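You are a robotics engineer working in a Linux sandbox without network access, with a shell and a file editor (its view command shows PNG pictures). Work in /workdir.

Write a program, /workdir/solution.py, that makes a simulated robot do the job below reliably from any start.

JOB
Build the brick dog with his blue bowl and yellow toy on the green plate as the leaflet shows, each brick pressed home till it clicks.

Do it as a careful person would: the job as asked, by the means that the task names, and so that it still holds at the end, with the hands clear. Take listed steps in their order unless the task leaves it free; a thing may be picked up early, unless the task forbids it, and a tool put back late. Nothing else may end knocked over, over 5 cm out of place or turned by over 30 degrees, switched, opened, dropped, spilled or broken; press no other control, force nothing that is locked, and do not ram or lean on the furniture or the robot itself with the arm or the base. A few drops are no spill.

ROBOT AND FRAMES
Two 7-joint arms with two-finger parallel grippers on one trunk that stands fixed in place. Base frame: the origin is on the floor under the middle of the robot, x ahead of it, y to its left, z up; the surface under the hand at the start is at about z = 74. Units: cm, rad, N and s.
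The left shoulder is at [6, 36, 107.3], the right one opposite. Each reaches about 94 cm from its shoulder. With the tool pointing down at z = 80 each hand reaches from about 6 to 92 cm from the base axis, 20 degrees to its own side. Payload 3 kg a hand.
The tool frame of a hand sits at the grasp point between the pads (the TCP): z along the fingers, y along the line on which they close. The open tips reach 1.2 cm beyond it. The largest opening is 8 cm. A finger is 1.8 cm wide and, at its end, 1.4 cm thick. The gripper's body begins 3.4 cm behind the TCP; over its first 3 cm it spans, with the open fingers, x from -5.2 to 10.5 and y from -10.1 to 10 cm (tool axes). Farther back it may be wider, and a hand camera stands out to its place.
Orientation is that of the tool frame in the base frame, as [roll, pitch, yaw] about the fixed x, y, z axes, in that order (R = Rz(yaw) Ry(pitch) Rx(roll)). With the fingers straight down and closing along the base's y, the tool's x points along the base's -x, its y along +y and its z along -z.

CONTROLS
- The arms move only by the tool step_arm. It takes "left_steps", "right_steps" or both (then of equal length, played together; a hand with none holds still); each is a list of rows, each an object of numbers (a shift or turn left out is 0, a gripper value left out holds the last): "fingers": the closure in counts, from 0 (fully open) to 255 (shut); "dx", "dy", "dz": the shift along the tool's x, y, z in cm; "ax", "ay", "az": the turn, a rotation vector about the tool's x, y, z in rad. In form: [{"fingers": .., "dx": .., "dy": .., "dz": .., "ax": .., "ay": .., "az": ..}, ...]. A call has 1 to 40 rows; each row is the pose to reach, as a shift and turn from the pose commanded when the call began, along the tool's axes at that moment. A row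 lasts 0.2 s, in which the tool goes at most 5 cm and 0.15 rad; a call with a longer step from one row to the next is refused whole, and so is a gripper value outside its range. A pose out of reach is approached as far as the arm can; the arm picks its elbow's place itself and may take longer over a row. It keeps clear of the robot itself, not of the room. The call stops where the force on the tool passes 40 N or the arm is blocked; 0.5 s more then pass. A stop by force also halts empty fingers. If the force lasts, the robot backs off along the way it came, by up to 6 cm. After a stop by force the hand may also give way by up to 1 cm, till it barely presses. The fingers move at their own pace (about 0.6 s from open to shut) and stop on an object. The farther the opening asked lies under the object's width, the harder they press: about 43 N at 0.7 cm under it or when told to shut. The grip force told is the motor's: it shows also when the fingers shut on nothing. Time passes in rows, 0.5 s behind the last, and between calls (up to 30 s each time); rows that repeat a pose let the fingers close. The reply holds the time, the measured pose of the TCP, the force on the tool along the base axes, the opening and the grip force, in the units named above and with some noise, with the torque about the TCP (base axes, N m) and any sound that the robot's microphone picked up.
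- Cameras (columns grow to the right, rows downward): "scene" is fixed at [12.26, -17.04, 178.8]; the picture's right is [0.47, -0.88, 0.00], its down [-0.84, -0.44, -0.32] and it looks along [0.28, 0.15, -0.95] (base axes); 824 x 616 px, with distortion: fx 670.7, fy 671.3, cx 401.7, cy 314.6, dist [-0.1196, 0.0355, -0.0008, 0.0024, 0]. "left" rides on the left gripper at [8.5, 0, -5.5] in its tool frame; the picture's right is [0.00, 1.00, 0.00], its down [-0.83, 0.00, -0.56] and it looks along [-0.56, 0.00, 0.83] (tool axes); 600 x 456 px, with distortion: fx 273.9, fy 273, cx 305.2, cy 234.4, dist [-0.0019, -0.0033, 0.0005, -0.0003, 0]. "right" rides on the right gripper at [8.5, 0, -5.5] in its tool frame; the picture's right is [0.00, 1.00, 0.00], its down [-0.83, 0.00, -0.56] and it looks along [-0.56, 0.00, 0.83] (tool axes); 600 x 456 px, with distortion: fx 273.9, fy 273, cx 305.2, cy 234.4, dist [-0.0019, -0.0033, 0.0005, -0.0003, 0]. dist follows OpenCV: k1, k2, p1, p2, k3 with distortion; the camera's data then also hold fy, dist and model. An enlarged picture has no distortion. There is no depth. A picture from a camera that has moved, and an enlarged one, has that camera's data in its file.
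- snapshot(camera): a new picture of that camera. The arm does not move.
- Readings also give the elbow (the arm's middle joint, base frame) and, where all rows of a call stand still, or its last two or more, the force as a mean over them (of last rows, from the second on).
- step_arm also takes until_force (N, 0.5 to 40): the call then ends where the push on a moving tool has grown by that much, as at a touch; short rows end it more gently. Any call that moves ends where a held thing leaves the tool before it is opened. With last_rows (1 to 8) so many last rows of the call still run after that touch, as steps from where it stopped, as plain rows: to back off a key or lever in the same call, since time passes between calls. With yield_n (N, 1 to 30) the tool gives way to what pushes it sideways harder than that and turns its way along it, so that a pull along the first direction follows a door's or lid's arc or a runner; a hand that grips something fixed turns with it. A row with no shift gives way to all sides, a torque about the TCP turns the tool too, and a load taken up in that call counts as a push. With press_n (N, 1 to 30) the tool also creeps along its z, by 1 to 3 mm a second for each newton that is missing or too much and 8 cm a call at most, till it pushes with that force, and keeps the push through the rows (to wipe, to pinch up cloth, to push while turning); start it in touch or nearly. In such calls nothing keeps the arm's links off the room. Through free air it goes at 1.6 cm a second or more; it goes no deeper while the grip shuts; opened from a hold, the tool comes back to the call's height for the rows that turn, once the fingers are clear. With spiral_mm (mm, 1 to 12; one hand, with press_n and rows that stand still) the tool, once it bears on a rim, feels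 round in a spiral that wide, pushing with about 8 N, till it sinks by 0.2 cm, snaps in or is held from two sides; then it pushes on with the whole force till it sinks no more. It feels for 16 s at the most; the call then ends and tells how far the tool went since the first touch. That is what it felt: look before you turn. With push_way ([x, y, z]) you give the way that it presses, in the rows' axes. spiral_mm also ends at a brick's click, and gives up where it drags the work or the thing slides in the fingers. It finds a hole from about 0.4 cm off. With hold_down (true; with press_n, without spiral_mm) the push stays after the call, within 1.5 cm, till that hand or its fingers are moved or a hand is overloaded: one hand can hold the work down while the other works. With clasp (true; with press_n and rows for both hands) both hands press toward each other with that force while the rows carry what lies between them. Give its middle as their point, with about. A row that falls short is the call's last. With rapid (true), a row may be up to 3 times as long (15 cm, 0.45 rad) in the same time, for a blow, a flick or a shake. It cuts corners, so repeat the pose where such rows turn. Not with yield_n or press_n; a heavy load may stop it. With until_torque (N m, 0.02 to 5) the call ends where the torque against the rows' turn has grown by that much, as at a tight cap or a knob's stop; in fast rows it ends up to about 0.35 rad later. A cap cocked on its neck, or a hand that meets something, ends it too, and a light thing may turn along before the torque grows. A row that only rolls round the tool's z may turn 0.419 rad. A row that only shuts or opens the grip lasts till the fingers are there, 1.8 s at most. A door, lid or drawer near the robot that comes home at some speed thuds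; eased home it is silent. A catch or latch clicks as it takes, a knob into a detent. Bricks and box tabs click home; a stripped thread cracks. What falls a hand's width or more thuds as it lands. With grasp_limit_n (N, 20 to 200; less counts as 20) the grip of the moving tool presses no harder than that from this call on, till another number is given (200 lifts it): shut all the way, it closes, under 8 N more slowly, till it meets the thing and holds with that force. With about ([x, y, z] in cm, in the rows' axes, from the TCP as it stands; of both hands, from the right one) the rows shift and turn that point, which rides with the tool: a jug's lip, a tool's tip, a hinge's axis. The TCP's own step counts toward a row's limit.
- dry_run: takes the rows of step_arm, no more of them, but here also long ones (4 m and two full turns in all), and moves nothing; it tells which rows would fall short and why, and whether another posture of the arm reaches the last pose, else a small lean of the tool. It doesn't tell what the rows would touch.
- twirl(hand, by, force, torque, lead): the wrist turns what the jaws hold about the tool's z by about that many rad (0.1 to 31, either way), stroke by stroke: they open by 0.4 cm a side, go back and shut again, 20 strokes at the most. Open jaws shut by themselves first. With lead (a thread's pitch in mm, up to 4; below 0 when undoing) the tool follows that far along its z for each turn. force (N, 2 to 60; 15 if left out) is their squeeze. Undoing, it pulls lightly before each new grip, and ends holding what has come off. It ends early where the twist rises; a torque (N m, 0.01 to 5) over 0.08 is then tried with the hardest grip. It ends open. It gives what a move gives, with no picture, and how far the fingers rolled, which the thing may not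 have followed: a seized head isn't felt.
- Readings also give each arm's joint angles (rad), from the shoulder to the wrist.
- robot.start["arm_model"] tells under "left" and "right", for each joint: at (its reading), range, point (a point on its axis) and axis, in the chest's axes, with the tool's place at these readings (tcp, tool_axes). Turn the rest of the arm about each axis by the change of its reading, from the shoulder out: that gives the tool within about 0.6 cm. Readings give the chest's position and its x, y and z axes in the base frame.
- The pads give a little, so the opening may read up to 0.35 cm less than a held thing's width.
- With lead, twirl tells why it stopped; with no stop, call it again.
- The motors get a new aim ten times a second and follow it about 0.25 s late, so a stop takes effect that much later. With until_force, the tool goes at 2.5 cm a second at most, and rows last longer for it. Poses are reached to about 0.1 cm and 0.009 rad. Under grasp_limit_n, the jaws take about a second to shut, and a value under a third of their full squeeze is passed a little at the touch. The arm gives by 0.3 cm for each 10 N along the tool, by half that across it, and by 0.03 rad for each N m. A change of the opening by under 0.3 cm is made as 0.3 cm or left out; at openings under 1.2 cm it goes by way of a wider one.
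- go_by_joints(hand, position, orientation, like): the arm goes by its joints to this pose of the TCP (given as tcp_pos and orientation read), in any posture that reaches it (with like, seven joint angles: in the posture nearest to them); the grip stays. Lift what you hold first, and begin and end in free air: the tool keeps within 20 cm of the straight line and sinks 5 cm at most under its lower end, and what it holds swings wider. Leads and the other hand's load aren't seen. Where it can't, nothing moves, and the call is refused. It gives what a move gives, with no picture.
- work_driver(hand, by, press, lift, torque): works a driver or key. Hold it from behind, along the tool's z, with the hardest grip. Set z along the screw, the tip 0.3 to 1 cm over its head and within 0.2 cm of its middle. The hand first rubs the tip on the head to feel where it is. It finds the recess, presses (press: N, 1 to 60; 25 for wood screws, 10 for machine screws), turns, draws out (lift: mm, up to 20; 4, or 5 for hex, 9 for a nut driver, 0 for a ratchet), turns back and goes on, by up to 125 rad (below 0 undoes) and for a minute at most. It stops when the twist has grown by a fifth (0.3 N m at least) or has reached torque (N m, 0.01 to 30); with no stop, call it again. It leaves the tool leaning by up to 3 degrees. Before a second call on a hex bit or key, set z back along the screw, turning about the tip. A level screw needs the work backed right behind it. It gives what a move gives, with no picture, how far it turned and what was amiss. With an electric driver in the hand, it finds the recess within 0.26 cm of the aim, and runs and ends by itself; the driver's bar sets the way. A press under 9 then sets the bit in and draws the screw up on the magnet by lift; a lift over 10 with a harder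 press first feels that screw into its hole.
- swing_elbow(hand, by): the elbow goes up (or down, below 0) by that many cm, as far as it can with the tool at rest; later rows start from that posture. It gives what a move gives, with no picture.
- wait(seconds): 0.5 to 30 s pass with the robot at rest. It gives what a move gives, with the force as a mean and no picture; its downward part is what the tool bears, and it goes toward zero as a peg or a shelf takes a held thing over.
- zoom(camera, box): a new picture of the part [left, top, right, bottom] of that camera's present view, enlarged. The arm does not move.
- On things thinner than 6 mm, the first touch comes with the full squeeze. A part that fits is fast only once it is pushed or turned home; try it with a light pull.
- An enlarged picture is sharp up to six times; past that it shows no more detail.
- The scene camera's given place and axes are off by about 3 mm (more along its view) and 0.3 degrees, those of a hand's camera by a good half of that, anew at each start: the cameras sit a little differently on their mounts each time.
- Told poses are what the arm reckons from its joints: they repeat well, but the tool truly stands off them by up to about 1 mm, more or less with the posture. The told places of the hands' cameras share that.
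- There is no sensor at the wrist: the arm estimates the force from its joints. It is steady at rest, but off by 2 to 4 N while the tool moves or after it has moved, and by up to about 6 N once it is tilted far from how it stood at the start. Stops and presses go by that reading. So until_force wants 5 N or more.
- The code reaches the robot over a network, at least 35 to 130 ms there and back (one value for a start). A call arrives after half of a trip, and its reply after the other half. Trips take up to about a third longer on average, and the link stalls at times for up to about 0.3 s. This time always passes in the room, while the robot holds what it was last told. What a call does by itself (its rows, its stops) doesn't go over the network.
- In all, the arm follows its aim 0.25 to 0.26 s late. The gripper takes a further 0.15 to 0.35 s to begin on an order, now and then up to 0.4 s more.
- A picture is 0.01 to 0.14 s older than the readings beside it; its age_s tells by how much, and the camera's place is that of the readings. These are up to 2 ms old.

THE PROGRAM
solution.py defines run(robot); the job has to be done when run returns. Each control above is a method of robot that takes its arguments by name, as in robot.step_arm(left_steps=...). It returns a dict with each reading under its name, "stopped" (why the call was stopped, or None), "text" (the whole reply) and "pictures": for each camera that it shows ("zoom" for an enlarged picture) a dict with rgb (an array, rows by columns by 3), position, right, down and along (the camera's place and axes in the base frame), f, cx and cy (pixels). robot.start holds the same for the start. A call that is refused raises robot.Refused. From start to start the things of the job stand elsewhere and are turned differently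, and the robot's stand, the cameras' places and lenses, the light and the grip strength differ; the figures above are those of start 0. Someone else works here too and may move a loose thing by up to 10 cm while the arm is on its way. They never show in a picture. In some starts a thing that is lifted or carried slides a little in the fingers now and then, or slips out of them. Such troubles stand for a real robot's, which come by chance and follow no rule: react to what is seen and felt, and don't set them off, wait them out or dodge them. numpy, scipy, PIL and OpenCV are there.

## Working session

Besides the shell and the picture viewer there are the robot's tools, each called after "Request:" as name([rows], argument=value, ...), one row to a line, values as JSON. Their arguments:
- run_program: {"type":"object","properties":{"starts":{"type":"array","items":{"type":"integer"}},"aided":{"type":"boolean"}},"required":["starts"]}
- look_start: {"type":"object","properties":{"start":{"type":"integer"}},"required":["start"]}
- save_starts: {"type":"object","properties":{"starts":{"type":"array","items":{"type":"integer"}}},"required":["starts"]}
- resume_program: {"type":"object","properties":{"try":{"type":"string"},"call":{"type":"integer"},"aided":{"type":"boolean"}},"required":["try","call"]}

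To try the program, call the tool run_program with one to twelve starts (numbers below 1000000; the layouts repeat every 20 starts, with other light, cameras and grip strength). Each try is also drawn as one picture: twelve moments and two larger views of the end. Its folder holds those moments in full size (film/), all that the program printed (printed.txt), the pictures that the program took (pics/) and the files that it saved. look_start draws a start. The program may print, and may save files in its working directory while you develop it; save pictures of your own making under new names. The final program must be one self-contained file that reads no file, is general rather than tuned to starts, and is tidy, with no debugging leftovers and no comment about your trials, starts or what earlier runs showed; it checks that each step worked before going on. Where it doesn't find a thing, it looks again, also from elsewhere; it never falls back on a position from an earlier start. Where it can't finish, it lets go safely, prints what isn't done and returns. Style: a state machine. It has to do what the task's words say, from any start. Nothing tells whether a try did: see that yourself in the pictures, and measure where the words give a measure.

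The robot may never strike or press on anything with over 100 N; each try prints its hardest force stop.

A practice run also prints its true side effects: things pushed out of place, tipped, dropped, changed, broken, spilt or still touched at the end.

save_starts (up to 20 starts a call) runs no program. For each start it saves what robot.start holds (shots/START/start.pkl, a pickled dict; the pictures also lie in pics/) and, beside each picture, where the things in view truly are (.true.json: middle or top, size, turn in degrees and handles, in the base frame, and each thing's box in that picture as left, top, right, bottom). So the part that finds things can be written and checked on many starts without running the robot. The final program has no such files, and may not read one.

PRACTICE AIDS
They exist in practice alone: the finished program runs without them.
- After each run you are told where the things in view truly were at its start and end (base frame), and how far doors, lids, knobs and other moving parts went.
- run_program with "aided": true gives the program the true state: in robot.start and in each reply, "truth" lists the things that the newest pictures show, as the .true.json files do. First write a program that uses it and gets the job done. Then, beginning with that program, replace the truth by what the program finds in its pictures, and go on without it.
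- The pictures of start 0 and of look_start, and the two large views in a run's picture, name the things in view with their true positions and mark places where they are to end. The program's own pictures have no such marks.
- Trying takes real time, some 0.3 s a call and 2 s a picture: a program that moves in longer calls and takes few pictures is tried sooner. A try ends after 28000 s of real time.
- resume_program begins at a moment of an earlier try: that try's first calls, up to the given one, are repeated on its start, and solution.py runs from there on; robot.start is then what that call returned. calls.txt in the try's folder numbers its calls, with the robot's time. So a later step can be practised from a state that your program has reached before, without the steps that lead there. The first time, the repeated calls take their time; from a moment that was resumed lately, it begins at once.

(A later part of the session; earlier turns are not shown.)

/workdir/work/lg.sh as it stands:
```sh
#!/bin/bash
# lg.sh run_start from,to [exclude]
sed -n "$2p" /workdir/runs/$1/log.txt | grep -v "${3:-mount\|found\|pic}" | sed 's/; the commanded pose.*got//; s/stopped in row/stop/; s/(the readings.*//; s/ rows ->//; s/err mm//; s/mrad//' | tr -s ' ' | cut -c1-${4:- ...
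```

Request:
run_program(starts=[60,61,62,63,64,65,66,67,68,69,70,71])

```text
start 60: the program ran to its end; ended at 701 s after 552 calls; force stops 0; side effects: none; picture: runs/035_start60/film.png
truly, at the start (base frame, cm): green base plate middle [41.6, -19.8, 74.5], turned 94.0 degrees; white two-by-two brick middle [30.9, -26.1, 75.2], turned 114.0 degrees; white two-by-two brick middle [56.5, 4.5, 75.2], turned -66.0 degrees; blue two-by-two brick middle [35.7, -35.5, 75.2], turned -54.0 degrees; yellow two-by-two brick middle [33.8, 7.5, 75.2], turned 35.0 degrees; brown two-by-eight building plate middle [30.3, -14.6, 74.5], turned -77.0 degrees; orange two-by-two building plate middle [46.5, 36.8, 74.5], turned -29.0 degrees; brown two-by-four brick middle [52.7, -41.0, 75.2], turned -22.0 degrees; white two-by-two brick middle [51.1, -16.7, 75.2], turned 38.0 degrees; brown two-by-two brick middle [51.8, 28.8, 75.2], turned -171.0 degrees; black two-by-two building plate middle [30.4, 38.4, 74.5], turned -2.0 degrees; red two-by-two building plate middle [69.3, -21.3, 74.5], turned -107.0 degrees; brown one-by-two brick middle [36.9, 15.8, 75.2], turned 15.0 degrees; beige two-by-three brick middle [55.3, 12.1, 75.2], turned 47.0 degrees; white one-by-two building plate middle [63.8, -30.5, 74.5], turned 99.0 degrees; black one-by-two building plate middle [56.4, 21.2, 74.5], turned 36.0 degrees
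truly, at the end (base frame, cm): green base plate middle [41.5, -19.9, 74.5], turned 95.0 degrees; white two-by-two brick middle [41.8, -23.1, 75.8], turned 95.0 degrees; white two-by-two brick middle [41.5, -19.9, 78.4], turned -85.0 degrees; blue two-by-two brick middle [45.4, -27.6, 75.8], turned -85.0 degrees; yellow two-by-two brick middle [39.0, -28.1, 75.8], turned 5.0 degrees; brown two-by-eight building plate middle [41.4, -18.3, 77.1], turned -85.0 degrees; orange two-by-two building plate middle [45.4, -27.6, 77.1], turned -85.0 degrees; brown two-by-four brick middle [41.1, -15.1, 78.4], turned 95.0 degrees; white two-by-two brick middle [41.0, -13.5, 75.8], turned 95.0 degrees; brown two-by-two brick middle [41.8, -23.1, 82.9], turned 95.0 degrees; black two-by-two building plate middle [41.3, -16.7, 79.7], turned -85.0 degrees; red two-by-two building plate middle [41.8, -23.1, 79.7], turned -85.0 degrees; brown one-by-two brick middle [40.9, -12.7, 80.3], turned 5.0 degrees; beige two-by-three brick middle [41.9, -23.9, 80.9], turned 95.0 degrees; white one-by-two building plate middle [40.9, -12.7, 81.6], turned -176.0 degrees; black one-by-two building plate middle [42.0, -25.5, 82.2], turned 5.0 degrees
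The dog, his bowl and his toy are built.

start 61: the program ran to its end; ended at 654 s after 524 calls; force stops 0; side effects: none; picture: runs/035_start61/film.png
truly, at the start (base frame, cm): green base plate middle [41.7, -22.4, 74.5], turned -161.0 degrees; white two-by-two brick middle [57.0, -34.9, 75.2], turned -19.0 degrees; white two-by-two brick middle [57.0, -45.5, 75.2], turned -112.0 degrees; blue two-by-two brick middle [60.6, -19.3, 75.2], turned -25.0 degrees; yellow two-by-two brick middle [38.7, 7.7, 75.2], turned -64.0 degrees; brown two-by-eight building plate middle [68.2, -41.1, 74.5], turned -115.0 degrees; orange two-by-two building plate middle [56.4, -2.6, 74.5], turned -121.0 degrees; brown two-by-four brick middle [39.6, -52.9, 75.2], turned 131.0 degrees; white two-by-two brick middle [42.9, -39.7, 75.2], turned -97.0 degrees; brown two-by-two brick middle [45.4, -7.9, 75.2], turned -151.0 degrees; black two-by-two building plate middle [35.5, -9.4, 74.5], turned -112.0 degrees; red two-by-two building plate middle [44.7, -64.5, 74.5], turned 42.0 degrees; brown one-by-two brick middle [42.1, 14.1, 75.2], turned 147.0 degrees; beige two-by-three brick middle [64.7, 17.5, 75.2], turned -32.0 degrees; white one-by-two building plate middle [49.5, -47.9, 74.5], turned 5.0 degrees; black one-by-two building plate middle [58.6, 8.9, 74.5], turned -78.0 degrees
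truly, at the end (base frame, cm): green base plate middle [41.8, -22.3, 74.5], turned -160.0 degrees; white two-by-two brick middle [38.8, -23.4, 75.8], turned 20.0 degrees; white two-by-two brick middle [41.8, -22.3, 78.4], turned -70.0 degrees; blue two-by-two brick middle [35.4, -28.1, 75.8], turned -160.0 degrees; yellow two-by-two brick middle [33.2, -22.0, 75.8], turned 20.0 degrees; brown two-by-eight building plate middle [43.3, -21.7, 77.1], turned -160.0 degrees; orange two-by-two building plate middle [35.4, -28.0, 77.1], turned -160.0 degrees; brown two-by-four brick middle [46.3, -20.6, 78.4], turned -160.0 degrees; white two-by-two brick middle [47.8, -20.1, 75.8], turned -70.0 degrees; brown two-by-two brick middle [38.8, -23.4, 78.4], turned 110.0 degrees; black two-by-two building plate middle [44.8, -21.2, 79.7], turned -160.0 degrees; red two-by-two building plate middle [38.8, -23.4, 79.7], turned 110.0 degrees; brown one-by-two brick middle [48.6, -19.8, 80.3], turned 110.0 degrees; beige two-by-three brick middle [38.1, -23.7, 80.9], turned -160.0 degrees; white one-by-two building plate middle [48.6, -19.8, 81.6], turned -70.0 degrees; black one-by-two building plate middle [36.6, -24.2, 82.2], turned 110.0 degrees
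The dog, his bowl and his toy are built.

start 62: the program ran to its end; ended at 781 s after 638 calls; force stops 0; side effects: none; picture: runs/035_start62/film.png
truly, at the start (base frame, cm): green base plate middle [45.3, -21.6, 74.5], turned -140.0 degrees; white two-by-two brick middle [46.5, -45.4, 75.2], turned 20.0 degrees; white two-by-two brick middle [32.5, -47.6, 75.2], turned -110.0 degrees; blue two-by-two brick middle [32.5, -56.4, 75.2], turned 82.0 degrees; yellow two-by-two brick middle [60.9, -5.6, 75.2], turned -146.0 degrees; brown two-by-eight building plate middle [66.9, -43.8, 74.5], turned -19.0 degrees; orange two-by-two building plate middle [37.1, 3.0, 74.5], turned 38.0 degrees; brown two-by-four brick middle [60.4, -25.8, 75.2], turned 71.0 degrees; white two-by-two brick middle [31.3, -17.0, 75.2], turned 11.0 degrees; brown two-by-two brick middle [52.5, 0.0, 75.2], turned -138.0 degrees; black two-by-two building plate middle [46.0, 6.4, 74.5], turned -147.0 degrees; red two-by-two building plate middle [33.8, -41.9, 74.5], turned -16.0 degrees; brown one-by-two brick middle [34.8, 23.6, 75.2], turned 57.0 degrees; beige two-by-three brick middle [38.8, 15.6, 75.2], turned 46.0 degrees; white one-by-two building plate middle [54.6, -44.2, 74.5], turned -157.0 degrees; black one-by-two building plate middle [39.6, 23.7, 74.5], turned 112.0 degrees
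truly, at the end (base frame, cm): green base plate middle [45.2, -21.7, 74.5], turned -140.0 degrees; white two-by-two brick middle [47.6, -19.6, 75.8], turned 40.0 degrees; white two-by-two brick middle [45.2, -21.6, 78.4], turned 40.0 degrees; blue two-by-two brick middle [49.2, -14.0, 75.8], turned 130.0 degrees; yellow two-by-two brick middle [53.3, -18.9, 75.8], turned -140.0 degrees; brown two-by-eight building plate middle [43.9, -22.7, 77.1], turned 40.0 degrees; orange two-by-two building plate middle [49.2, -14.1, 77.1], turned 40.0 degrees; brown two-by-four brick middle [41.5, -24.7, 78.4], turned -140.0 degrees; white two-by-two brick middle [40.3, -25.8, 75.8], turned -50.0 degrees; brown two-by-two brick middle [47.6, -19.6, 78.4], turned -140.0 degrees; black two-by-two building plate middle [42.7, -23.7, 79.7], turned -140.0 degrees; red two-by-two building plate middle [47.6, -19.6, 79.7], turned 130.0 degrees; brown one-by-two brick middle [39.7, -26.3, 80.3], turned -50.0 degrees; beige two-by-three brick middle [48.2, -19.1, 80.9], turned 40.0 degrees; white one-by-two building plate middle [39.7, -26.3, 81.6], turned -50.0 degrees; black one-by-two building plate middle [49.4, -18.0, 82.2], turned 130.0 degrees
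The dog, his bowl and his toy are built.

start 63: the program ran to its end; ended at 690 s after 562 calls; force stops 0; side effects: none; picture: runs/035_start63/film.png
truly, at the start (base frame, cm): green base plate middle [46.5, -10.5, 74.5], turned -107.0 degrees; white two-by-two brick middle [61.4, -22.4, 75.2], turned 169.0 degrees; white two-by-two brick middle [42.2, -58.2, 75.2], turned 158.0 degrees; blue two-by-two brick middle [43.1, -38.9, 75.2], turned 113.0 degrees; yellow two-by-two brick middle [62.0, 17.5, 75.2], turned -173.0 degrees; brown two-by-eight building plate middle [43.4, -27.8, 74.5], turned -159.0 degrees; orange two-by-two building plate middle [43.6, 14.7, 74.5], turned 65.0 degrees; brown two-by-four brick middle [45.5, -49.0, 75.2], turned -170.0 degrees; white two-by-two brick middle [35.0, -4.4, 75.2], turned 159.0 degrees; brown two-by-two brick middle [33.1, 14.9, 75.2], turned 130.0 degrees; black two-by-two building plate middle [33.4, 7.0, 74.5], turned 34.0 degrees; red two-by-two building plate middle [72.1, -29.7, 74.5], turned 15.0 degrees; brown one-by-two brick middle [57.4, 3.0, 75.2], turned 35.0 degrees; beige two-by-three brick middle [52.0, 13.2, 75.2], turned -10.0 degrees; white one-by-two building plate middle [63.1, -31.4, 74.5], turned 151.0 degrees; black one-by-two building plate middle [39.4, 19.7, 74.5], turned -23.0 degrees
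truly, at the end (base frame, cm): green base plate middle [46.4, -10.6, 74.5], turned -108.0 degrees; white two-by-two brick middle [45.5, -13.7, 75.8], turned -108.0 degrees; white two-by-two brick middle [46.4, -10.6, 78.4], turned -108.0 degrees; blue two-by-two brick middle [47.0, -19.2, 75.8], turned 72.0 degrees; yellow two-by-two brick middle [41.0, -17.2, 75.8], turned 72.0 degrees; brown two-by-eight building plate middle [46.9, -9.1, 77.1], turned -108.0 degrees; orange two-by-two building plate middle [47.0, -19.2, 77.1], turned 72.0 degrees; brown two-by-four brick middle [47.9, -6.0, 78.4], turned -108.0 degrees; brown two-by-two brick middle [45.5, -13.6, 78.4], turned 72.0 degrees; black two-by-two building plate middle [47.4, -7.6, 79.7], turned -18.0 degrees; red two-by-two building plate middle [45.5, -13.6, 79.6], turned 72.0 degrees; brown one-by-two brick middle [48.6, -3.7, 80.3], turned -18.0 degrees; beige two-by-three brick middle [45.2, -14.4, 80.9], turned -108.0 degrees; white one-by-two building plate middle [48.6, -3.7, 81.6], turned 162.0 degrees; black one-by-two building plate middle [44.7, -15.9, 82.2], turned -18.0 degrees; brown two-by-two brick middle [45.5, -13.6, 82.9], turned -18.0 degrees
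The dog, his bowl and his toy are built.

start 64: the program ran to its end; ended at 633 s after 492 calls; force stops 0; side effects: none; picture: runs/035_start64/film.png
truly, at the start (base frame, cm): green base plate middle [55.9, 2.9, 74.5], turned 87.0 degrees; white two-by-two brick middle [64.6, -23.7, 75.2], turned 33.0 degrees; white two-by-two brick middle [45.4, -4.3, 75.2], turned 23.0 degrees; blue two-by-two brick middle [56.6, -17.8, 75.2], turned -37.0 degrees; yellow two-by-two brick middle [70.1, 2.1, 75.2], turned 134.0 degrees; brown two-by-eight building plate middle [48.5, -31.1, 74.5], turned 95.0 degrees; orange two-by-two building plate middle [37.3, 16.6, 74.5], turned 118.0 degrees; brown two-by-four brick middle [38.8, -26.6, 75.2], turned -16.0 degrees; white two-by-two brick middle [57.4, -45.9, 75.2], turned 1.0 degrees; brown two-by-two brick middle [60.7, 35.3, 75.2], turned -151.0 degrees; black two-by-two building plate middle [45.5, 10.8, 74.5], turned 67.0 degrees; red two-by-two building plate middle [55.3, -39.8, 74.5], turned -69.0 degrees; brown one-by-two brick middle [43.5, 34.6, 75.2], turned -25.0 degrees; beige two-by-three brick middle [52.0, 28.4, 75.2], turned 70.0 degrees; white one-by-two building plate middle [49.0, -13.2, 74.5], turned -10.0 degrees; black one-by-two building plate middle [46.0, 41.2, 74.5], turned 76.0 degrees
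truly, at the end (base frame, cm): green base plate middle [55.7, 2.7, 74.5], turned 87.0 degrees; white two-by-two brick middle [55.9, 5.9, 75.8], turned 87.0 degrees; white two-by-two brick middle [55.4, -3.7, 75.8], turned -3.0 degrees; blue two-by-two brick middle [52.9, 10.8, 75.8], turned -3.0 degrees; yellow two-by-two brick middle [59.3, 10.5, 75.8], turned 177.0 degrees; brown two-by-eight building plate middle [55.6, 1.1, 77.1], turned 87.0 degrees; orange two-by-two building plate middle [52.9, 10.8, 77.1], turned 87.0 degrees; brown two-by-four brick middle [55.5, -2.1, 78.4], turned 87.0 degrees; white two-by-two brick middle [55.7, 2.7, 78.4], turned -3.0 degrees; brown two-by-two brick middle [55.9, 5.9, 78.4], turned 177.0 degrees; black two-by-two building plate middle [55.5, -0.5, 79.7], turned -3.0 degrees; red two-by-two building plate middle [55.9, 5.9, 79.7], turned -3.0 degrees; brown one-by-two brick middle [55.3, -4.5, 80.3], turned -3.0 degrees; beige two-by-three brick middle [55.9, 6.7, 80.9], turned 87.0 degrees; white one-by-two building plate middle [55.3, -4.5, 81.6], turned -3.0 degrees; black one-by-two building plate middle [56.0, 8.3, 82.2], turned -3.0 degrees
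The dog, his bowl and his toy are built.

start 65: the program ran to its end; ended at 633 s after 512 calls; force stops 0; side effects: none; picture: runs/035_start65/film.png
truly, at the start (base frame, cm): green base plate middle [49.5, -8.9, 74.5], turned -108.0 degrees; white two-by-two brick middle [55.6, -23.6, 75.2], turned 151.0 degrees; white two-by-two brick middle [67.9, -8.9, 75.2], turned -125.0 degrees; blue two-by-two brick middle [40.7, -24.5, 75.2], turned -126.0 degrees; yellow two-by-two brick middle [70.2, 21.5, 75.2], turned 41.0 degrees; brown two-by-eight building plate middle [58.3, -48.1, 74.5], turned -16.0 degrees; orange two-by-two building plate middle [35.8, 7.6, 74.5], turned -45.0 degrees; brown two-by-four brick middle [66.3, -26.7, 75.2], turned 163.0 degrees; white two-by-two brick middle [74.7, -36.1, 75.2], turned 114.0 degrees; brown two-by-two brick middle [46.7, 23.8, 75.2], turned 0.0 degrees; black two-by-two building plate middle [52.1, 6.2, 74.5], turned -151.0 degrees; red two-by-two building plate middle [52.9, -32.1, 74.5], turned -126.0 degrees; brown one-by-two brick middle [54.6, 22.5, 75.2], turned 95.0 degrees; beige two-by-three brick middle [53.5, 15.9, 75.2], turned 132.0 degrees; white one-by-two building plate middle [60.9, -7.8, 74.5], turned 112.0 degrees; black one-by-two building plate middle [62.9, 13.7, 74.5], turned 176.0 degrees
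truly, at the end (base frame, cm): green base plate middle [49.5, -8.9, 74.5], turned -106.0 degrees; white two-by-two brick middle [47.8, -15.0, 75.8], turned 164.0 degrees; white two-by-two brick middle [50.4, -5.8, 75.8], turned -106.0 degrees; blue two-by-two brick middle [48.6, -0.3, 75.8], turned -106.0 degrees; yellow two-by-two brick middle [54.8, -2.1, 75.8], turned 74.0 degrees; brown two-by-eight building plate middle [49.1, -10.4, 77.1], turned 74.0 degrees; orange two-by-two building plate middle [48.6, -0.3, 77.1], turned -16.0 degrees; brown two-by-four brick middle [48.2, -13.5, 78.4], turned -106.0 degrees; white two-by-two brick middle [49.5, -8.9, 78.4], turned 164.0 degrees; brown two-by-two brick middle [50.4, -5.8, 78.4], turned -16.0 degrees; black two-by-two building plate middle [48.6, -11.9, 79.7], turned -106.0 degrees; red two-by-two building plate middle [50.4, -5.8, 79.7], turned -106.0 degrees; brown one-by-two brick middle [47.5, -15.8, 80.3], turned -16.0 degrees; beige two-by-three brick middle [50.6, -5.0, 80.9], turned 74.0 degrees; white one-by-two building plate middle [47.5, -15.8, 81.6], turned -16.0 degrees; black one-by-two building plate middle [51.1, -3.5, 82.2], turned 164.0 degrees
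The dog, his bowl and his toy are built.

start 66: the program ran to its end; ended at 647 s after 507 calls; force stops 0; side effects: none; picture: runs/035_start66/film.png
truly, at the start (base frame, cm): green base plate middle [47.2, -16.0, 74.5], turned 162.0 degrees; white two-by-two brick middle [38.3, -44.8, 75.2], turned -4.0 degrees; white two-by-two brick middle [33.0, -19.6, 75.2], turned -100.0 degrees; blue two-by-two brick middle [46.5, -27.9, 75.2], turned 108.0 degrees; yellow two-by-two brick middle [63.6, -2.6, 75.2], turned 132.0 degrees; brown two-by-eight building plate middle [52.3, -34.9, 74.5], turned -162.0 degrees; orange two-by-two building plate middle [40.6, 30.6, 74.5], turned -64.0 degrees; brown two-by-four brick middle [33.5, -37.8, 75.2], turned -42.0 degrees; white two-by-two brick middle [39.9, -2.6, 75.2], turned 112.0 degrees; brown two-by-two brick middle [49.3, -3.4, 75.2], turned -161.0 degrees; black two-by-two building plate middle [39.9, 7.9, 74.5], turned -112.0 degrees; red two-by-two building plate middle [53.6, -49.5, 74.5], turned 21.0 degrees; brown one-by-two brick middle [44.3, 17.1, 75.2], turned -157.0 degrees; beige two-by-three brick middle [50.1, 3.4, 75.2], turned -18.0 degrees; white one-by-two building plate middle [55.0, -4.6, 74.5], turned 8.0 degrees; black one-by-two building plate middle [48.2, 10.4, 74.5], turned 96.0 degrees
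truly, at the end (base frame, cm): green base plate middle [47.0, -16.4, 74.5], turned 162.0 degrees; white two-by-two brick middle [47.0, -16.4, 78.4], turned 72.0 degrees; white two-by-two brick middle [53.0, -18.4, 75.8], turned 162.0 degrees; blue two-by-two brick middle [38.4, -16.9, 75.8], turned -108.0 degrees; yellow two-by-two brick middle [40.3, -10.8, 75.8], turned 162.0 degrees; brown two-by-eight building plate middle [48.5, -16.9, 77.1], turned 162.0 degrees; orange two-by-two building plate middle [38.4, -16.9, 77.1], turned -108.0 degrees; brown two-by-four brick middle [51.5, -17.9, 78.4], turned -18.0 degrees; white two-by-two brick middle [43.9, -15.4, 75.8], turned 72.0 degrees; brown two-by-two brick middle [43.9, -15.4, 78.4], turned 162.0 degrees; black two-by-two building plate middle [50.0, -17.4, 79.7], turned -108.0 degrees; red two-by-two building plate middle [43.9, -15.4, 79.7], turned 72.0 degrees; brown one-by-two brick middle [53.8, -18.6, 80.3], turned 72.0 degrees; beige two-by-three brick middle [43.1, -15.1, 80.9], turned -18.0 degrees; white one-by-two building plate middle [53.8, -18.6, 81.6], turned -108.0 degrees; black one-by-two building plate middle [41.6, -14.6, 82.2], turned -108.0 degrees
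The dog, his bowl and his toy are built.

start 67: the program ran to its end; ended at 634 s after 508 calls; force stops 0; side effects: none; picture: runs/035_start67/film.png
truly, at the start (base frame, cm): green base plate middle [57.2, -7.6, 74.5], turned 6.0 degrees; white two-by-two brick middle [59.5, -28.7, 75.2], turned -163.0 degrees; white two-by-two brick middle [53.9, -40.4, 75.2], turned 153.0 degrees; blue two-by-two brick middle [76.0, -29.0, 75.2], turned -78.0 degrees; yellow two-by-two brick middle [67.2, -22.7, 75.2], turned -5.0 degrees; brown two-by-eight building plate middle [61.3, -54.5, 74.5], turned 161.0 degrees; orange two-by-two building plate middle [68.6, -17.2, 74.5], turned -128.0 degrees; brown two-by-four brick middle [49.1, -34.3, 75.2], turned -165.0 degrees; white two-by-two brick middle [47.0, -18.7, 75.2], turned -14.0 degrees; brown two-by-two brick middle [53.5, 19.9, 75.2], turned 15.0 degrees; black two-by-two building plate middle [70.2, 24.7, 74.5], turned 11.0 degrees; red two-by-two building plate middle [44.2, -46.8, 74.5], turned -76.0 degrees; brown one-by-two brick middle [55.8, 30.9, 75.2], turned -165.0 degrees; beige two-by-three brick middle [66.6, 2.9, 75.2], turned 56.0 degrees; white one-by-two building plate middle [60.0, -17.1, 74.5], turned -175.0 degrees; black one-by-two building plate middle [43.9, 6.9, 74.5], turned 89.0 degrees
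truly, at the end (base frame, cm): green base plate middle [57.6, -7.9, 74.5], turned 6.0 degrees; white two-by-two brick middle [54.4, -8.3, 75.8], turned -174.0 degrees; white two-by-two brick middle [57.6, -7.9, 78.4], turned -174.0 degrees; blue two-by-two brick middle [49.9, -11.9, 75.8], turned 96.0 degrees; yellow two-by-two brick middle [49.3, -5.6, 75.8], turned 6.0 degrees; brown two-by-eight building plate middle [59.2, -7.8, 77.1], turned -174.0 degrees; orange two-by-two building plate middle [49.9, -11.9, 77.1], turned -84.0 degrees; brown two-by-four brick middle [62.4, -7.5, 78.4], turned -174.0 degrees; white two-by-two brick middle [63.9, -7.3, 75.8], turned -84.0 degrees; brown two-by-two brick middle [54.4, -8.2, 82.9], turned -84.0 degrees; black two-by-two building plate middle [60.8, -7.6, 79.7], turned -84.0 degrees; red two-by-two building plate middle [54.4, -8.3, 79.7], turned -84.0 degrees; brown one-by-two brick middle [64.7, -7.2, 80.3], turned -84.0 degrees; beige two-by-three brick middle [53.6, -8.3, 80.9], turned 6.0 degrees; white one-by-two building plate middle [64.7, -7.2, 81.6], turned 96.0 degrees; black one-by-two building plate middle [52.0, -8.5, 82.2], turned -84.0 degrees
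The dog, his bowl and his toy are built.

start 68: the program ran to its end; ended at 685 s after 523 calls; force stops 0; side effects: none; picture: runs/035_start68/film.png
truly, at the start (base frame, cm): green base plate middle [42.0, -13.4, 74.5], turned -92.0 degrees; white two-by-two brick middle [44.8, -37.4, 75.2], turned -160.0 degrees; white two-by-two brick middle [59.6, -38.6, 75.2], turned 132.0 degrees; blue two-by-two brick middle [32.3, -55.9, 75.2], turned 26.0 degrees; yellow two-by-two brick middle [52.3, -5.8, 75.2], turned -98.0 degrees; brown two-by-eight building plate middle [56.2, -22.1, 74.5], turned 114.0 degrees; orange two-by-two building plate middle [51.6, 11.2, 74.5], turned 62.0 degrees; brown two-by-four brick middle [30.6, -20.2, 75.2], turned 48.0 degrees; white two-by-two brick middle [33.8, -32.7, 75.2], turned 15.0 degrees; brown two-by-two brick middle [34.5, 1.9, 75.2], turned -164.0 degrees; black two-by-two building plate middle [34.5, 30.0, 74.5], turned -118.0 degrees; red two-by-two building plate middle [52.2, -49.6, 74.5], turned -32.0 degrees; brown one-by-two brick middle [54.5, 3.7, 75.2], turned 171.0 degrees; beige two-by-three brick middle [38.5, 14.2, 75.2], turned 82.0 degrees; white one-by-two building plate middle [46.2, -47.5, 74.5], turned 176.0 degrees; black one-by-two building plate middle [30.9, 14.3, 74.5], turned -38.0 degrees
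truly, at the end (base frame, cm): green base plate middle [42.5, -13.5, 74.5], turned -91.0 degrees; white two-by-two brick middle [42.6, -7.1, 75.8], turned -91.0 degrees; white two-by-two brick middle [42.4, -16.7, 75.8], turned 179.0 degrees; blue two-by-two brick middle [45.5, -21.5, 75.8], turned -1.0 degrees; yellow two-by-two brick middle [39.1, -21.4, 75.8], turned -1.0 degrees; brown two-by-eight building plate middle [42.5, -11.9, 77.1], turned -91.0 degrees; orange two-by-two building plate middle [45.5, -21.5, 77.1], turned -1.0 degrees; brown two-by-four brick middle [42.6, -8.7, 78.4], turned 89.0 degrees; white two-by-two brick middle [42.5, -13.5, 78.4], turned 89.0 degrees; brown two-by-two brick middle [42.4, -16.7, 78.4], turned 179.0 degrees; black two-by-two building plate middle [42.5, -10.3, 79.7], turned 89.0 degrees; red two-by-two building plate middle [42.4, -16.7, 79.7], turned 89.0 degrees; brown one-by-two brick middle [42.6, -6.3, 80.3], turned 179.0 degrees; beige two-by-three brick middle [42.4, -17.5, 80.9], turned 89.0 degrees; white one-by-two building plate middle [42.6, -6.3, 81.6], turned 179.0 degrees; black one-by-two building plate middle [42.3, -19.1, 82.2], turned -1.0 degrees
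The dog, his bowl and his toy are built.

start 69: the program ran to its end; ended at 630 s after 484 calls; force stops 0; side effects: none; picture: runs/035_start69/film.png
truly, at the start (base frame, cm): green base plate middle [55.4, -3.0, 74.5], turned -98.0 degrees; white two-by-two brick middle [65.4, -20.2, 75.2], turned 106.0 degrees; white two-by-two brick middle [61.3, -29.9, 75.2], turned 133.0 degrees; blue two-by-two brick middle [37.0, -28.5, 75.2], turned -82.0 degrees; yellow two-by-two brick middle [42.2, -0.4, 75.2], turned -59.0 degrees; brown two-by-eight building plate middle [59.2, -41.4, 74.5], turned -177.0 degrees; orange two-by-two building plate middle [48.6, 13.8, 74.5], turned -9.0 degrees; brown two-by-four brick middle [57.4, -21.4, 75.2], turned -152.0 degrees; white two-by-two brick middle [43.2, -28.4, 75.2], turned -17.0 degrees; brown two-by-two brick middle [68.5, -7.3, 75.2], turned 27.0 degrees; black two-by-two building plate middle [45.9, 33.5, 74.5], turned -135.0 degrees; red two-by-two building plate middle [48.9, -46.9, 74.5], turned -63.0 degrees; brown one-by-two brick middle [65.8, 8.9, 75.2], turned -141.0 degrees; beige two-by-three brick middle [55.7, 14.6, 75.2], turned 97.0 degrees; white one-by-two building plate middle [48.7, -36.4, 74.5], turned 113.0 degrees; black one-by-two building plate middle [54.7, 25.3, 74.5], turned -103.0 degrees
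truly, at the end (base frame, cm): green base plate middle [55.4, -3.2, 74.5], turned -100.0 degrees; white two-by-two brick middle [54.3, -9.5, 75.8], turned 170.0 degrees; white two-by-two brick middle [55.9, 0.0, 75.8], turned 170.0 degrees; blue two-by-two brick middle [53.6, 5.3, 75.8], turned -10.0 degrees; yellow two-by-two brick middle [59.9, 4.2, 75.8], turned -100.0 degrees; brown two-by-eight building plate middle [55.1, -4.7, 77.1], turned -100.0 degrees; orange two-by-two building plate middle [53.6, 5.3, 77.1], turned -10.0 degrees; brown two-by-four brick middle [54.6, -7.9, 78.4], turned -100.0 degrees; white two-by-two brick middle [55.4, -3.2, 78.4], turned -10.0 degrees; brown two-by-two brick middle [55.9, 0.0, 82.9], turned 80.0 degrees; black two-by-two building plate middle [54.9, -6.3, 79.7], turned 170.0 degrees; brown one-by-two brick middle [54.2, -10.3, 80.3], turned 171.0 degrees; beige two-by-three brick middle [56.1, 0.8, 80.9], turned 80.0 degrees; white one-by-two building plate middle [54.2, -10.3, 81.6], turned 171.0 degrees; black one-by-two building plate middle [56.3, 2.4, 82.2], turned 170.0 degrees; black one-by-two brick middle [55.8, -0.8, 84.8], turned -10.0 degrees
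The dog, his bowl and his toy are built.

start 70: the program ran to its end; ended at 713 s after 560 calls; force stops 0; side effects: none; picture: runs/035_start70/film.png
truly, at the start (base frame, cm): green base plate middle [62.7, -16.9, 74.5], turned 87.0 degrees; white two-by-two brick middle [43.6, -23.8, 75.2], turned -50.0 degrees; white two-by-two brick middle [54.7, 5.9, 75.2], turned 123.0 degrees; blue two-by-two brick middle [36.8, -6.8, 75.2], turned 53.0 degrees; yellow two-by-two brick middle [35.3, -0.6, 75.2], turned 53.0 degrees; brown two-by-eight building plate middle [50.6, -28.7, 74.5], turned 92.0 degrees; orange two-by-two building plate middle [40.8, 48.1, 74.5], turned 48.0 degrees; brown two-by-four brick middle [46.8, 5.8, 75.2], turned -149.0 degrees; white two-by-two brick middle [46.6, -12.1, 75.2], turned 92.0 degrees; brown two-by-two brick middle [54.4, 33.4, 75.2], turned -146.0 degrees; black two-by-two building plate middle [44.9, 14.7, 74.5], turned 46.0 degrees; red two-by-two building plate middle [29.8, -9.9, 74.5], turned -16.0 degrees; brown one-by-two brick middle [61.3, 11.1, 75.2], turned 149.0 degrees; beige two-by-three brick middle [37.6, 18.0, 75.2], turned -2.0 degrees; white one-by-two building plate middle [41.3, -18.0, 74.5], turned 96.0 degrees; black one-by-two building plate middle [60.2, 22.7, 74.5], turned -72.0 degrees
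truly, at the end (base frame, cm): green base plate middle [62.6, -17.3, 74.5], turned 88.0 degrees; white two-by-two brick middle [62.7, -14.1, 75.8], turned -92.0 degrees; white two-by-two brick middle [62.6, -17.3, 78.4], turned 88.0 degrees; blue two-by-two brick middle [59.7, -9.1, 75.8], turned 88.0 degrees; yellow two-by-two brick middle [66.1, -9.4, 75.8], turned -92.0 degrees; brown two-by-eight building plate middle [62.5, -18.9, 77.1], turned 88.0 degrees; orange two-by-two building plate middle [59.7, -9.1, 77.1], turned -92.0 degrees; brown two-by-four brick middle [62.4, -22.1, 78.4], turned -92.0 degrees; white two-by-two brick middle [62.3, -23.7, 75.8], turned 88.0 degrees; brown two-by-two brick middle [62.7, -14.1, 78.4], turned -92.0 degrees; black two-by-two building plate middle [62.5, -20.5, 79.7], turned -2.0 degrees; red two-by-two building plate middle [62.7, -14.1, 79.6], turned -2.0 degrees; brown one-by-two brick middle [62.3, -24.4, 80.3], turned -2.0 degrees; beige two-by-three brick middle [62.8, -13.3, 80.9], turned 88.0 degrees; white one-by-two building plate middle [62.3, -24.4, 81.6], turned -2.0 degrees; black one-by-two building plate middle [62.8, -11.7, 82.2], turned -2.0 degrees
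The dog, his bowl and his toy are built.

start 71: the program ran to its end; ended at 729 s after 568 calls; force stops 0; side effects: none; picture: runs/035_start71/film.png
truly, at the start (base frame, cm): green base plate middle [41.9, -31.3, 74.5], turned -175.0 degrees; white two-by-two brick middle [51.0, -1.4, 75.2], turned -18.0 degrees; white two-by-two brick middle [27.8, -33.1, 75.2], turned -45.0 degrees; blue two-by-two brick middle [57.7, -33.1, 75.2], turned -35.0 degrees; yellow two-by-two brick middle [28.9, -0.4, 75.2], turned -51.0 degrees; brown two-by-eight building plate middle [41.8, -47.7, 74.5], turned 169.0 degrees; orange two-by-two building plate middle [35.7, 30.3, 74.5], turned -38.0 degrees; brown two-by-four brick middle [47.7, -18.0, 75.2], turned 162.0 degrees; white two-by-two brick middle [40.6, -3.3, 75.2], turned -120.0 degrees; brown two-by-two brick middle [58.4, -0.7, 75.2], turned -92.0 degrees; black two-by-two building plate middle [31.6, 6.1, 74.5], turned -171.0 degrees; red two-by-two building plate middle [54.8, -46.7, 74.5], turned -169.0 degrees; brown one-by-two brick middle [36.5, 16.7, 75.2], turned 96.0 degrees; beige two-by-three brick middle [46.3, 14.9, 75.2], turned -52.0 degrees; white one-by-two building plate middle [37.1, -19.5, 74.5], turned 169.0 degrees; black one-by-two building plate middle [41.0, 2.7, 74.5], turned 141.0 degrees
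truly, at the end (base frame, cm): green base plate middle [41.7, -31.3, 74.5], turned -173.0 degrees; white two-by-two brick middle [38.6, -31.6, 75.8], turned -83.0 degrees; white two-by-two brick middle [41.7, -31.3, 78.4], turned 7.0 degrees; blue two-by-two brick middle [34.2, -35.4, 75.8], turned -83.0 degrees; yellow two-by-two brick middle [33.4, -29.0, 75.8], turned 7.0 degrees; brown two-by-eight building plate middle [43.3, -31.1, 77.1], turned -173.0 degrees; orange two-by-two building plate middle [34.2, -35.4, 77.1], turned -173.0 degrees; brown two-by-four brick middle [46.5, -30.7, 78.4], turned -173.0 degrees; white two-by-two brick middle [48.1, -30.5, 75.8], turned -173.0 degrees; brown two-by-two brick middle [38.6, -31.6, 78.4], turned -83.0 degrees; black two-by-two building plate middle [44.9, -30.9, 79.7], turned 97.0 degrees; red two-by-two building plate middle [38.6, -31.6, 79.7], turned -173.0 degrees; brown one-by-two brick middle [48.9, -30.4, 80.3], turned 97.0 degrees; beige two-by-three brick middle [37.8, -31.7, 80.9], turned -173.0 degrees; white one-by-two building plate middle [48.9, -30.4, 81.6], turned -83.0 degrees; black one-by-two building plate middle [36.2, -31.9, 82.2], turned 97.0 degrees
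The dog, his bowl and his toy are built.
```

```bash
cd /workdir; cat work/st.py; cd work; python st.py 035 | cut -c1-260; ls ../runs/035_start60 | grep -v "^v" ; ls ../runs/035_start60/film
```

```text
import sys,re,glob,collections
for d in sorted(glob.glob('/workdir/runs/%s_start*'%sys.argv[1])):
    L=open(d+'/log.txt').read().split('\n')
    c=collections.Counter(m.group(1) for l in L for m in [re.match(r' *[\d.]+ ([A-Z_]+) \d',l)] if m)
    print(d.split('/')[-1],' '.join('%s%d'%(k[:4],v) for k,v in c.items()))
    st=''
    for i,l in enumerate(L):
        m=re.match(r' *[\d.]+ ([A-Z_]+ \d.*)',l)
        if m: st=m.group(1)
        if 'FALSE' in l or ' pop' in l or 'thud' in l or 'falls short' in l or 'TUMBLED' in l or 'Traceback' in l or (m and st.startswith(('RESEAT','SEARCH','GIVE'))):
            l=re.sub(r'mrad\[.*?\]','',l); l=re.sub(r'; the commanded pose.*got','',l)
            print('   ',i+1,st[:22],'|',' '.join(l.split())[:200] if not m else '')
035_start60 SURV1 CALI1 TAKE1 CHOO22 APPR21 GRAS21 CARR20 ALIG17 PRES17 VERI17 PRIN17 RECO2 SET_2 FINI1
035_start61 SURV1 CALI1 TAKE1 CHOO19 APPR18 GRAS18 CARR17 ALIG17 PRES18 VERI17 PRIN17 RECO1 RESE2 FIRM1 FINI1
    776 PRESS 13 white 1x2 pla | 511.2 r 3 rows -> [ 48.34 -19.82 82.56] h21 err mm[-0.3 0.5 -0.9] F [-1.6, -2.7, 3.6] o 3.11 j-0.6/0.4/-0.3 pop
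    779 RESEAT 13 white 1x2 pl | 
    844 RESEAT 14 black 1x2 pl | 
035_start62 SURV1 CALI1 TAKE1 CHOO29 APPR27 GRAS27 CARR21 ALIG17 PRES18 VERI17 PRIN17 SET_12 RESE1 SEAR1 FINI1
    522 GRASP 7 white 2x2 bric | 352.2 dry run: falls short
    532 GRASP 7 white 2x2 bric | 360.7 dry run: falls short
    542 GRASP 7 white 2x2 bric | 365.8 dry run: falls short
    552 GRASP 7 white 2x2 bric | 374.8 dry run: falls short
    732 GRASP 10 red 2x2 plate | 489.3 dry run: falls short
    741 GRASP 10 red 2x2 plate | 494.5 r 3 rows -> [ 33.8 -41.94 81.34] h73 err mm[ -0.8 -10.3 0.7] F [0.2, 2.2, 1.3] o 4.79 j-1.6/-0.6/-1.1 FALSE
    995 RESEAT 14 black 1x2 pl | 
    1072 SEARCH 16 black 1x2 br | 
035_start63 SURV1 CALI1 TAKE1 CHOO22 APPR21 GRAS21 CARR21 ALIG17 PRES18 VERI17 PRIN17 RECO1 SCAN1 SET_3 RESE1 FINI1
    170 SCAN 1 white 2x2 brick | 123.6 + white 2x2 brick [47.31 -14.67 75.19 y72.6] 0.95 TUMBLED up[-0. 0. 1.]
    179 APPROACH 1 white 2x2 b | 129.0 + white 2x2 brick [47.39 -14.66 75.10 y72.9] 0.98 TUMBLED up[-0. -0. 1.]
    911 RESEAT 14 black 1x2 pl | 
035_start64 SURV1 CALI1 TAKE1 CHOO20 APPR18 GRAS18 CARR18 ALIG17 PRES17 VERI17 PRIN17 SEAR1 SET_1 FINI1
    183 SEARCH 2 yellow 2x2 br | 
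035_start65 SURV1 CALI1 TAKE1 CHOO19 APPR19 GRAS18 CARR18 ALIG17 PRES17 VERI17 PRIN17 SET_1 FINI1
035_start66 SURV1 CALI1 TAKE1 CHOO20 APPR18 GRAS18 CARR18 ALIG17 PRES17 VERI17 PRIN17 SEAR1 SET_1 FINI1
    189 SEARCH 2 yellow 2x2 br | 
035_start67 SURV1 CALI1 TAKE1 CHOO19 APPR19 GRAS17 CARR17 ALIG17 PRES18 VERI17 PRIN17 FIRM1 RESE1 FINI1
    276 PRESS 3 blue 2x2 brick | 192.2 r 2 rows -> [ 49.65 -11.63 76.46] h-174 err mm[-0.2 -0.2 -0.3] F [-1.2, -2.0, 1.3] o 3.1 j0.3/-0.5/-2.4 pop
    826 RESEAT 14 black 1x2 pl | 
035_start68 SURV1 CALI1 TAKE1 CHOO21 APPR21 GRAS20 CARR18 ALIG17 PRES17 VERI17 PRIN17 RECO1 FINI1
    562 GRASP 9 black 2x2 plat | 410.7 dry run: falls short
    573 GRASP 9 black 2x2 plat | 416.4 dry run: falls short
035_start69 SURV1 CALI1 TAKE1 CHOO19 APPR17 GRAS17 CARR17 ALIG17 PRES17 VERI17 PRIN17 SEAR1 FINI1
    805 SEARCH 15 brown 2x2 br | 
035_start70 SURV1 CALI1 TAKE1 CHOO24 APPR21 GRAS21 CARR21 ALIG17 PRES17 VERI17 PRIN17 SET_4 SEAR2 FINI1
    589 SEARCH 10 red 2x2 plat | 
    598 SEARCH 10 red 2x2 plat | 
035_start71 SURV1 CALI1 TAKE1 CHOO20 APPR19 GRAS19 CARR19 ALIG17 PRES18 VERI17 PRIN17 SET_2 RESE2 FIRM1 FINI1
    745 RESEAT 12 beige 2x3 br | 
    987 RESEAT 16 black 1x2 br | 
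calls.txt
film
film.png
log.txt
pics
printed.txt
solution.py
00_0s.png
01_24s.png
02_66s.png
03_94s.png
04_123s.png
05_174s.png
06_220s.png
07_304s.png
08_377s.png
09_470s.png
10_652s.png
11_701s.png
```

```bash
cd /workdir && work/lg.sh 035_start61 762,800 "mount\|pic" 150; echo; work/lg.sh 035_start67 266,292 "mount\|pic" 150
```

```text
 505.3 ALIGN 13 white 1x2 plate
 505.3 load mm[ 0. -0. -0.] [0 0 0] sup 0.88 in hand [-0.01 0. 1.29]
 507.0 r 4 [ 48.32 -19.84 85.42] h21 [-0.7 -0.4 0.1] [ 0 -3 8] F [-1.5, -1.9, -0.6] o 3.11 j-0.7/0.3/-0.2 
 508.6 r 5 [ 48.32 -19.84 83.42] h21 [-0.5 0.5 0.4] [ 0 -1 -1] F [-0.9, -0.6, 0.8] o 3.11 j-0.6/0.4/-0.3 until
 508.6 load mm[-0.1 -0. 0. ] [ 0 -1 0] sup 0.87 in hand [-0. -0. 1.29]
 508.6 model [41.61 -22.40 73.99 y-159.0] mm[-0.1 0. -0. ] [0 0 1] sup 0.81
 508.6 PRESS 13 white 1x2 plate
 510.0 r 3 [ 48.34 -19.82 83.01] h21 [-0.1 -0.1 0. ] [ 0 -2 -1] F [-1.2, -1.4, 0.7] o 3.11 j-0.6/0.4/-0.3 
 511.2 r 3 [ 48.34 -19.82 82.56] h21 [-0.3 0.5 -0.9] [ 0 -4 -1] F [-1.6, -2.7, 3.6] o 3.11 j-0.6/0.4/-0.3 pop 
 513.9 r 11 [ 48.34 -19.82 82.55] h21 [-0.6 0.2 -0.6] [ 0 -4 -1] F [-1.0, -1.7, 3.4] o 3.11 j-0.6/0.4/-0.3 click 
 514.9 r 2 [ 48.34 -19.82 82.58] h21 [-0.6 0.2 -0.3] [ 0 -4 -1] F [-1.0, -1.8, 3.4] o 3.11 j-0.6/0.4/-0.3 
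 514.9 RESEAT 13 white 1x2 plate
 514.9 load mm[-0.1 0. 0.1] [0 0 0] sup 0.89 in hand [ 0.01 -0. 1.28]
 514.9 model [41.67 -22.35 74.00 y-159.1] mm[-0.7 -0.3 0.1] [0 2 0] sup 0.82
 516.6 r 4 [ 48.34 -19.82 83.08] h21 [0.1 0.1 0.4] [ 0 -2 -1] F [-2.1, -1.3, -0.6] o 3.11 j-0.6/0.4/-0.3 
 516.6 PRESS 13 white 1x2 plate
 517.7 r 3 [ 48.54 -19.73 82.91] h21 [ 0. 0.2 -0.2] [ 0 0 -1] F [-1.4, -0.5, -0.8] o 3.11 j-0.6/0.4/-0.3 
 518.9 r 3 [ 48.54 -19.73 82.46] h21 [-0.4 0.1 -1.7] [ 0 0 -1] F [-2.7, -0.9, 2.4] o 3.11 j-0.6/0.4/-0.3 
 521.6 r 11 [ 48.54 -19.73 82.53] h21 [-0.7 -0.4 -0.9] [ 0 -2 -1] F [0.5, -1.9, 3.4] o 3.11 j-0.6/0.4/-0.3 
 522.8 r 3 [ 48.47 -19.75 82.27] h21 [-1.1 -0.2 -1.7] [ 0 -2 -1] F [0.2, -2.0, 4.4] o 3.11 j-0.6/0.4/-0.3 
 523.7 r 2 [ 48.46 -19.76 82.09] h21 [-1.1 -0.2 -2.5] [ 0 -2 -1] F [-1.0, -1.2, 6.0] o 3.11 j-0.6/0.4/-0.3 click 
 524.6 r 2 [ 48.54 -19.73 82.31] h21 [-0.1 -0.2 -0.4] [ 0 0 -1] F [-2.1, -1.4, 0.4] o 3.11 j-0.6/0.4/-0.3 
 525.6 r 1 [ 48.54 -19.73 82.31] h21 [-0.1 -0.2 -0.4] [ 0 0 -1] F [-1.6, -1.3, 0.1] o 4.12 j-0.6/0.4/-0.3 
 526.9 r 4 [ 48.55 -19.73 89.33] h21 [ 0. 0.1 -0. ] [ 0 0 -1] F [-1.3, -1.0, 0.1] o 4.12 j-0.8/0.1/-0.1 
 526.9 VERIFY 13 white 1x2 plate
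 526.9 model [41.82 -22.27 74.00 y-159.3] mm[-1.7 -0.3 0. ] [ 1 -2 -4] sup 0.76
 526.9 PRINT 14 of 17: the white 1x2 plate is home.
 526.9 model [41.82 -22.27 74.00 y-159.3] mm[-1.7 -0.3 0. ] [ 1 -1 -3] sup 0.80
 526.9 found ('[41.82 -22.27 74.00 y-159.3]', 'agree 0.96')

 184.5 load mm[ 0.3 0. -0.2] [0 2 0] sup 0.91 in hand [-0.04 -0. 1.82]
 184.5 model [57.24 -7.66 74.01 y-174.3] mm[-0.3 0.1 0.1] [-1 -1 1] sup 0.78
 184.5 PRESS 3 blue 2x2 brick
 185.9 r 3 [ 49.65 -11.63 77.18] h-174 [-0.2 -0.6 0.2] [-1 -2 0] F [-0.9, -1.4, 0.5] o 3.1 j0.4/-0.5/-2.4 
 187.0 r 3 [ 49.65 -11.63 76.73] h-174 [-0. -0.5 -0.9] [-1 -2 0] F [-1.3, -1.4, 1.5] o 3.1 j0.3/-0.5/-2.4 
 189.8 r 11 [ 49.65 -11.63 76.72] h-174 [ 0.7 0.1 -0.8] [-1 -1 1] F [-0.6, -1.9, 3.4] o 3.1 j0.3/-0.5/-2.4 
 191.2 r 4 [ 49.51 -11.7 76.15] h-174 [ 1.4 -0.7 -3.4] [-1 3 -1] F [1.1, -2.8, 9.2] o 3.1 j0.3/-0.5/-2.4 click 
 192.2 r 2 [ 49.65 -11.63 76.46] h-174 [-0.2 -0.2 -0.3] [-3 -1 -1] F [-1.2, -2.0, 1.3] o 3.1 j0.3/-0.5/-2.4 pop 
 193.2 r 1 [ 49.65 -11.63 76.46] h-174 [-0.1 -0.2 -0.3] [-3 -1 -1] F [-1.0, -2.1, 1.3] o 4.09 j0.3/-0.5/-2.4 
 194.5 r 4 [ 49.64 -11.62 83.47] h-174 [-0.6 0.1 0.6] [-2 -1 -1] F [0.6, 0.5, 2.3] o 4.09 j0.5/-0.3/-2.5 
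 194.5 FIRM_UP 3 blue 2x2 brick
 195.4 r 2 [ 49.6 -11.63 83.2 ] h-174 [ 0. 0.2 -0.4] [-2 -4 -1] F [0.2, 0.5, 2.7] o 0.0 j0.5/-0.4/-2.5 
 197.2 r 6 [ 49.6 -11.63 79.2 ] h-174 [ 0.7 -0.2 0.1] [ 0 -4 -1] F [0.0, -0.2, 1.8] o 0.0 j0.4/-0.5/-2.4 
 199.3 r 8 [ 49.48 -11.7 77.98] h-174 [ 0.8 -0.2 -2.4] [-1 2 1] F [2.1, -0.5, 5.8] o 0.0 j0.4/-0.5/-2.4 click 
 200.3 r 2 [ 49.6 -11.63 78.19] h-174 [-0.5 0.4 -0.4] [ 0 -2 -1] F [0.7, -1.0, 2.1] o 0.0 j0.4/-0.5/-2.4 
 201.7 r 4 [ 49.6 -11.63 83.2 ] h-174 [ 0.2 -0.1 -0.3] [2 2 0] F [0.8, -0.6, 1.2] o 0.0 j0.5/-0.4/-2.5 
 203.0 r 1 [ 49.61 -11.63 83.22] h-174 [ 0.1 -0.1 -0.1] [0 2 0] F [0.8, -0.6, 1.2] o 4.11 j0.5/-0.4/-2.5 
 203.0 VERIFY 3 blue 2x2 brick
 203.0 model [57.27 -7.65 74.01 y-174.4] mm[-0.3 -0.1 -0. ] [ 1 0 -1] sup 0.78
 203.0 PRINT 4 of 17: the blue 2x2 brick is home.
 203.0 model [57.27 -7.65 74.01 y-174.4] mm[-0.3 -0.1 -0.1] [ 1 1 -2] sup 0.84
 203.0 found ('[57.27 -7.65 74.01 y-174.4]', 'agree 0.90')
 203.0 CHOOSE 4 orange 2x2 plate
```

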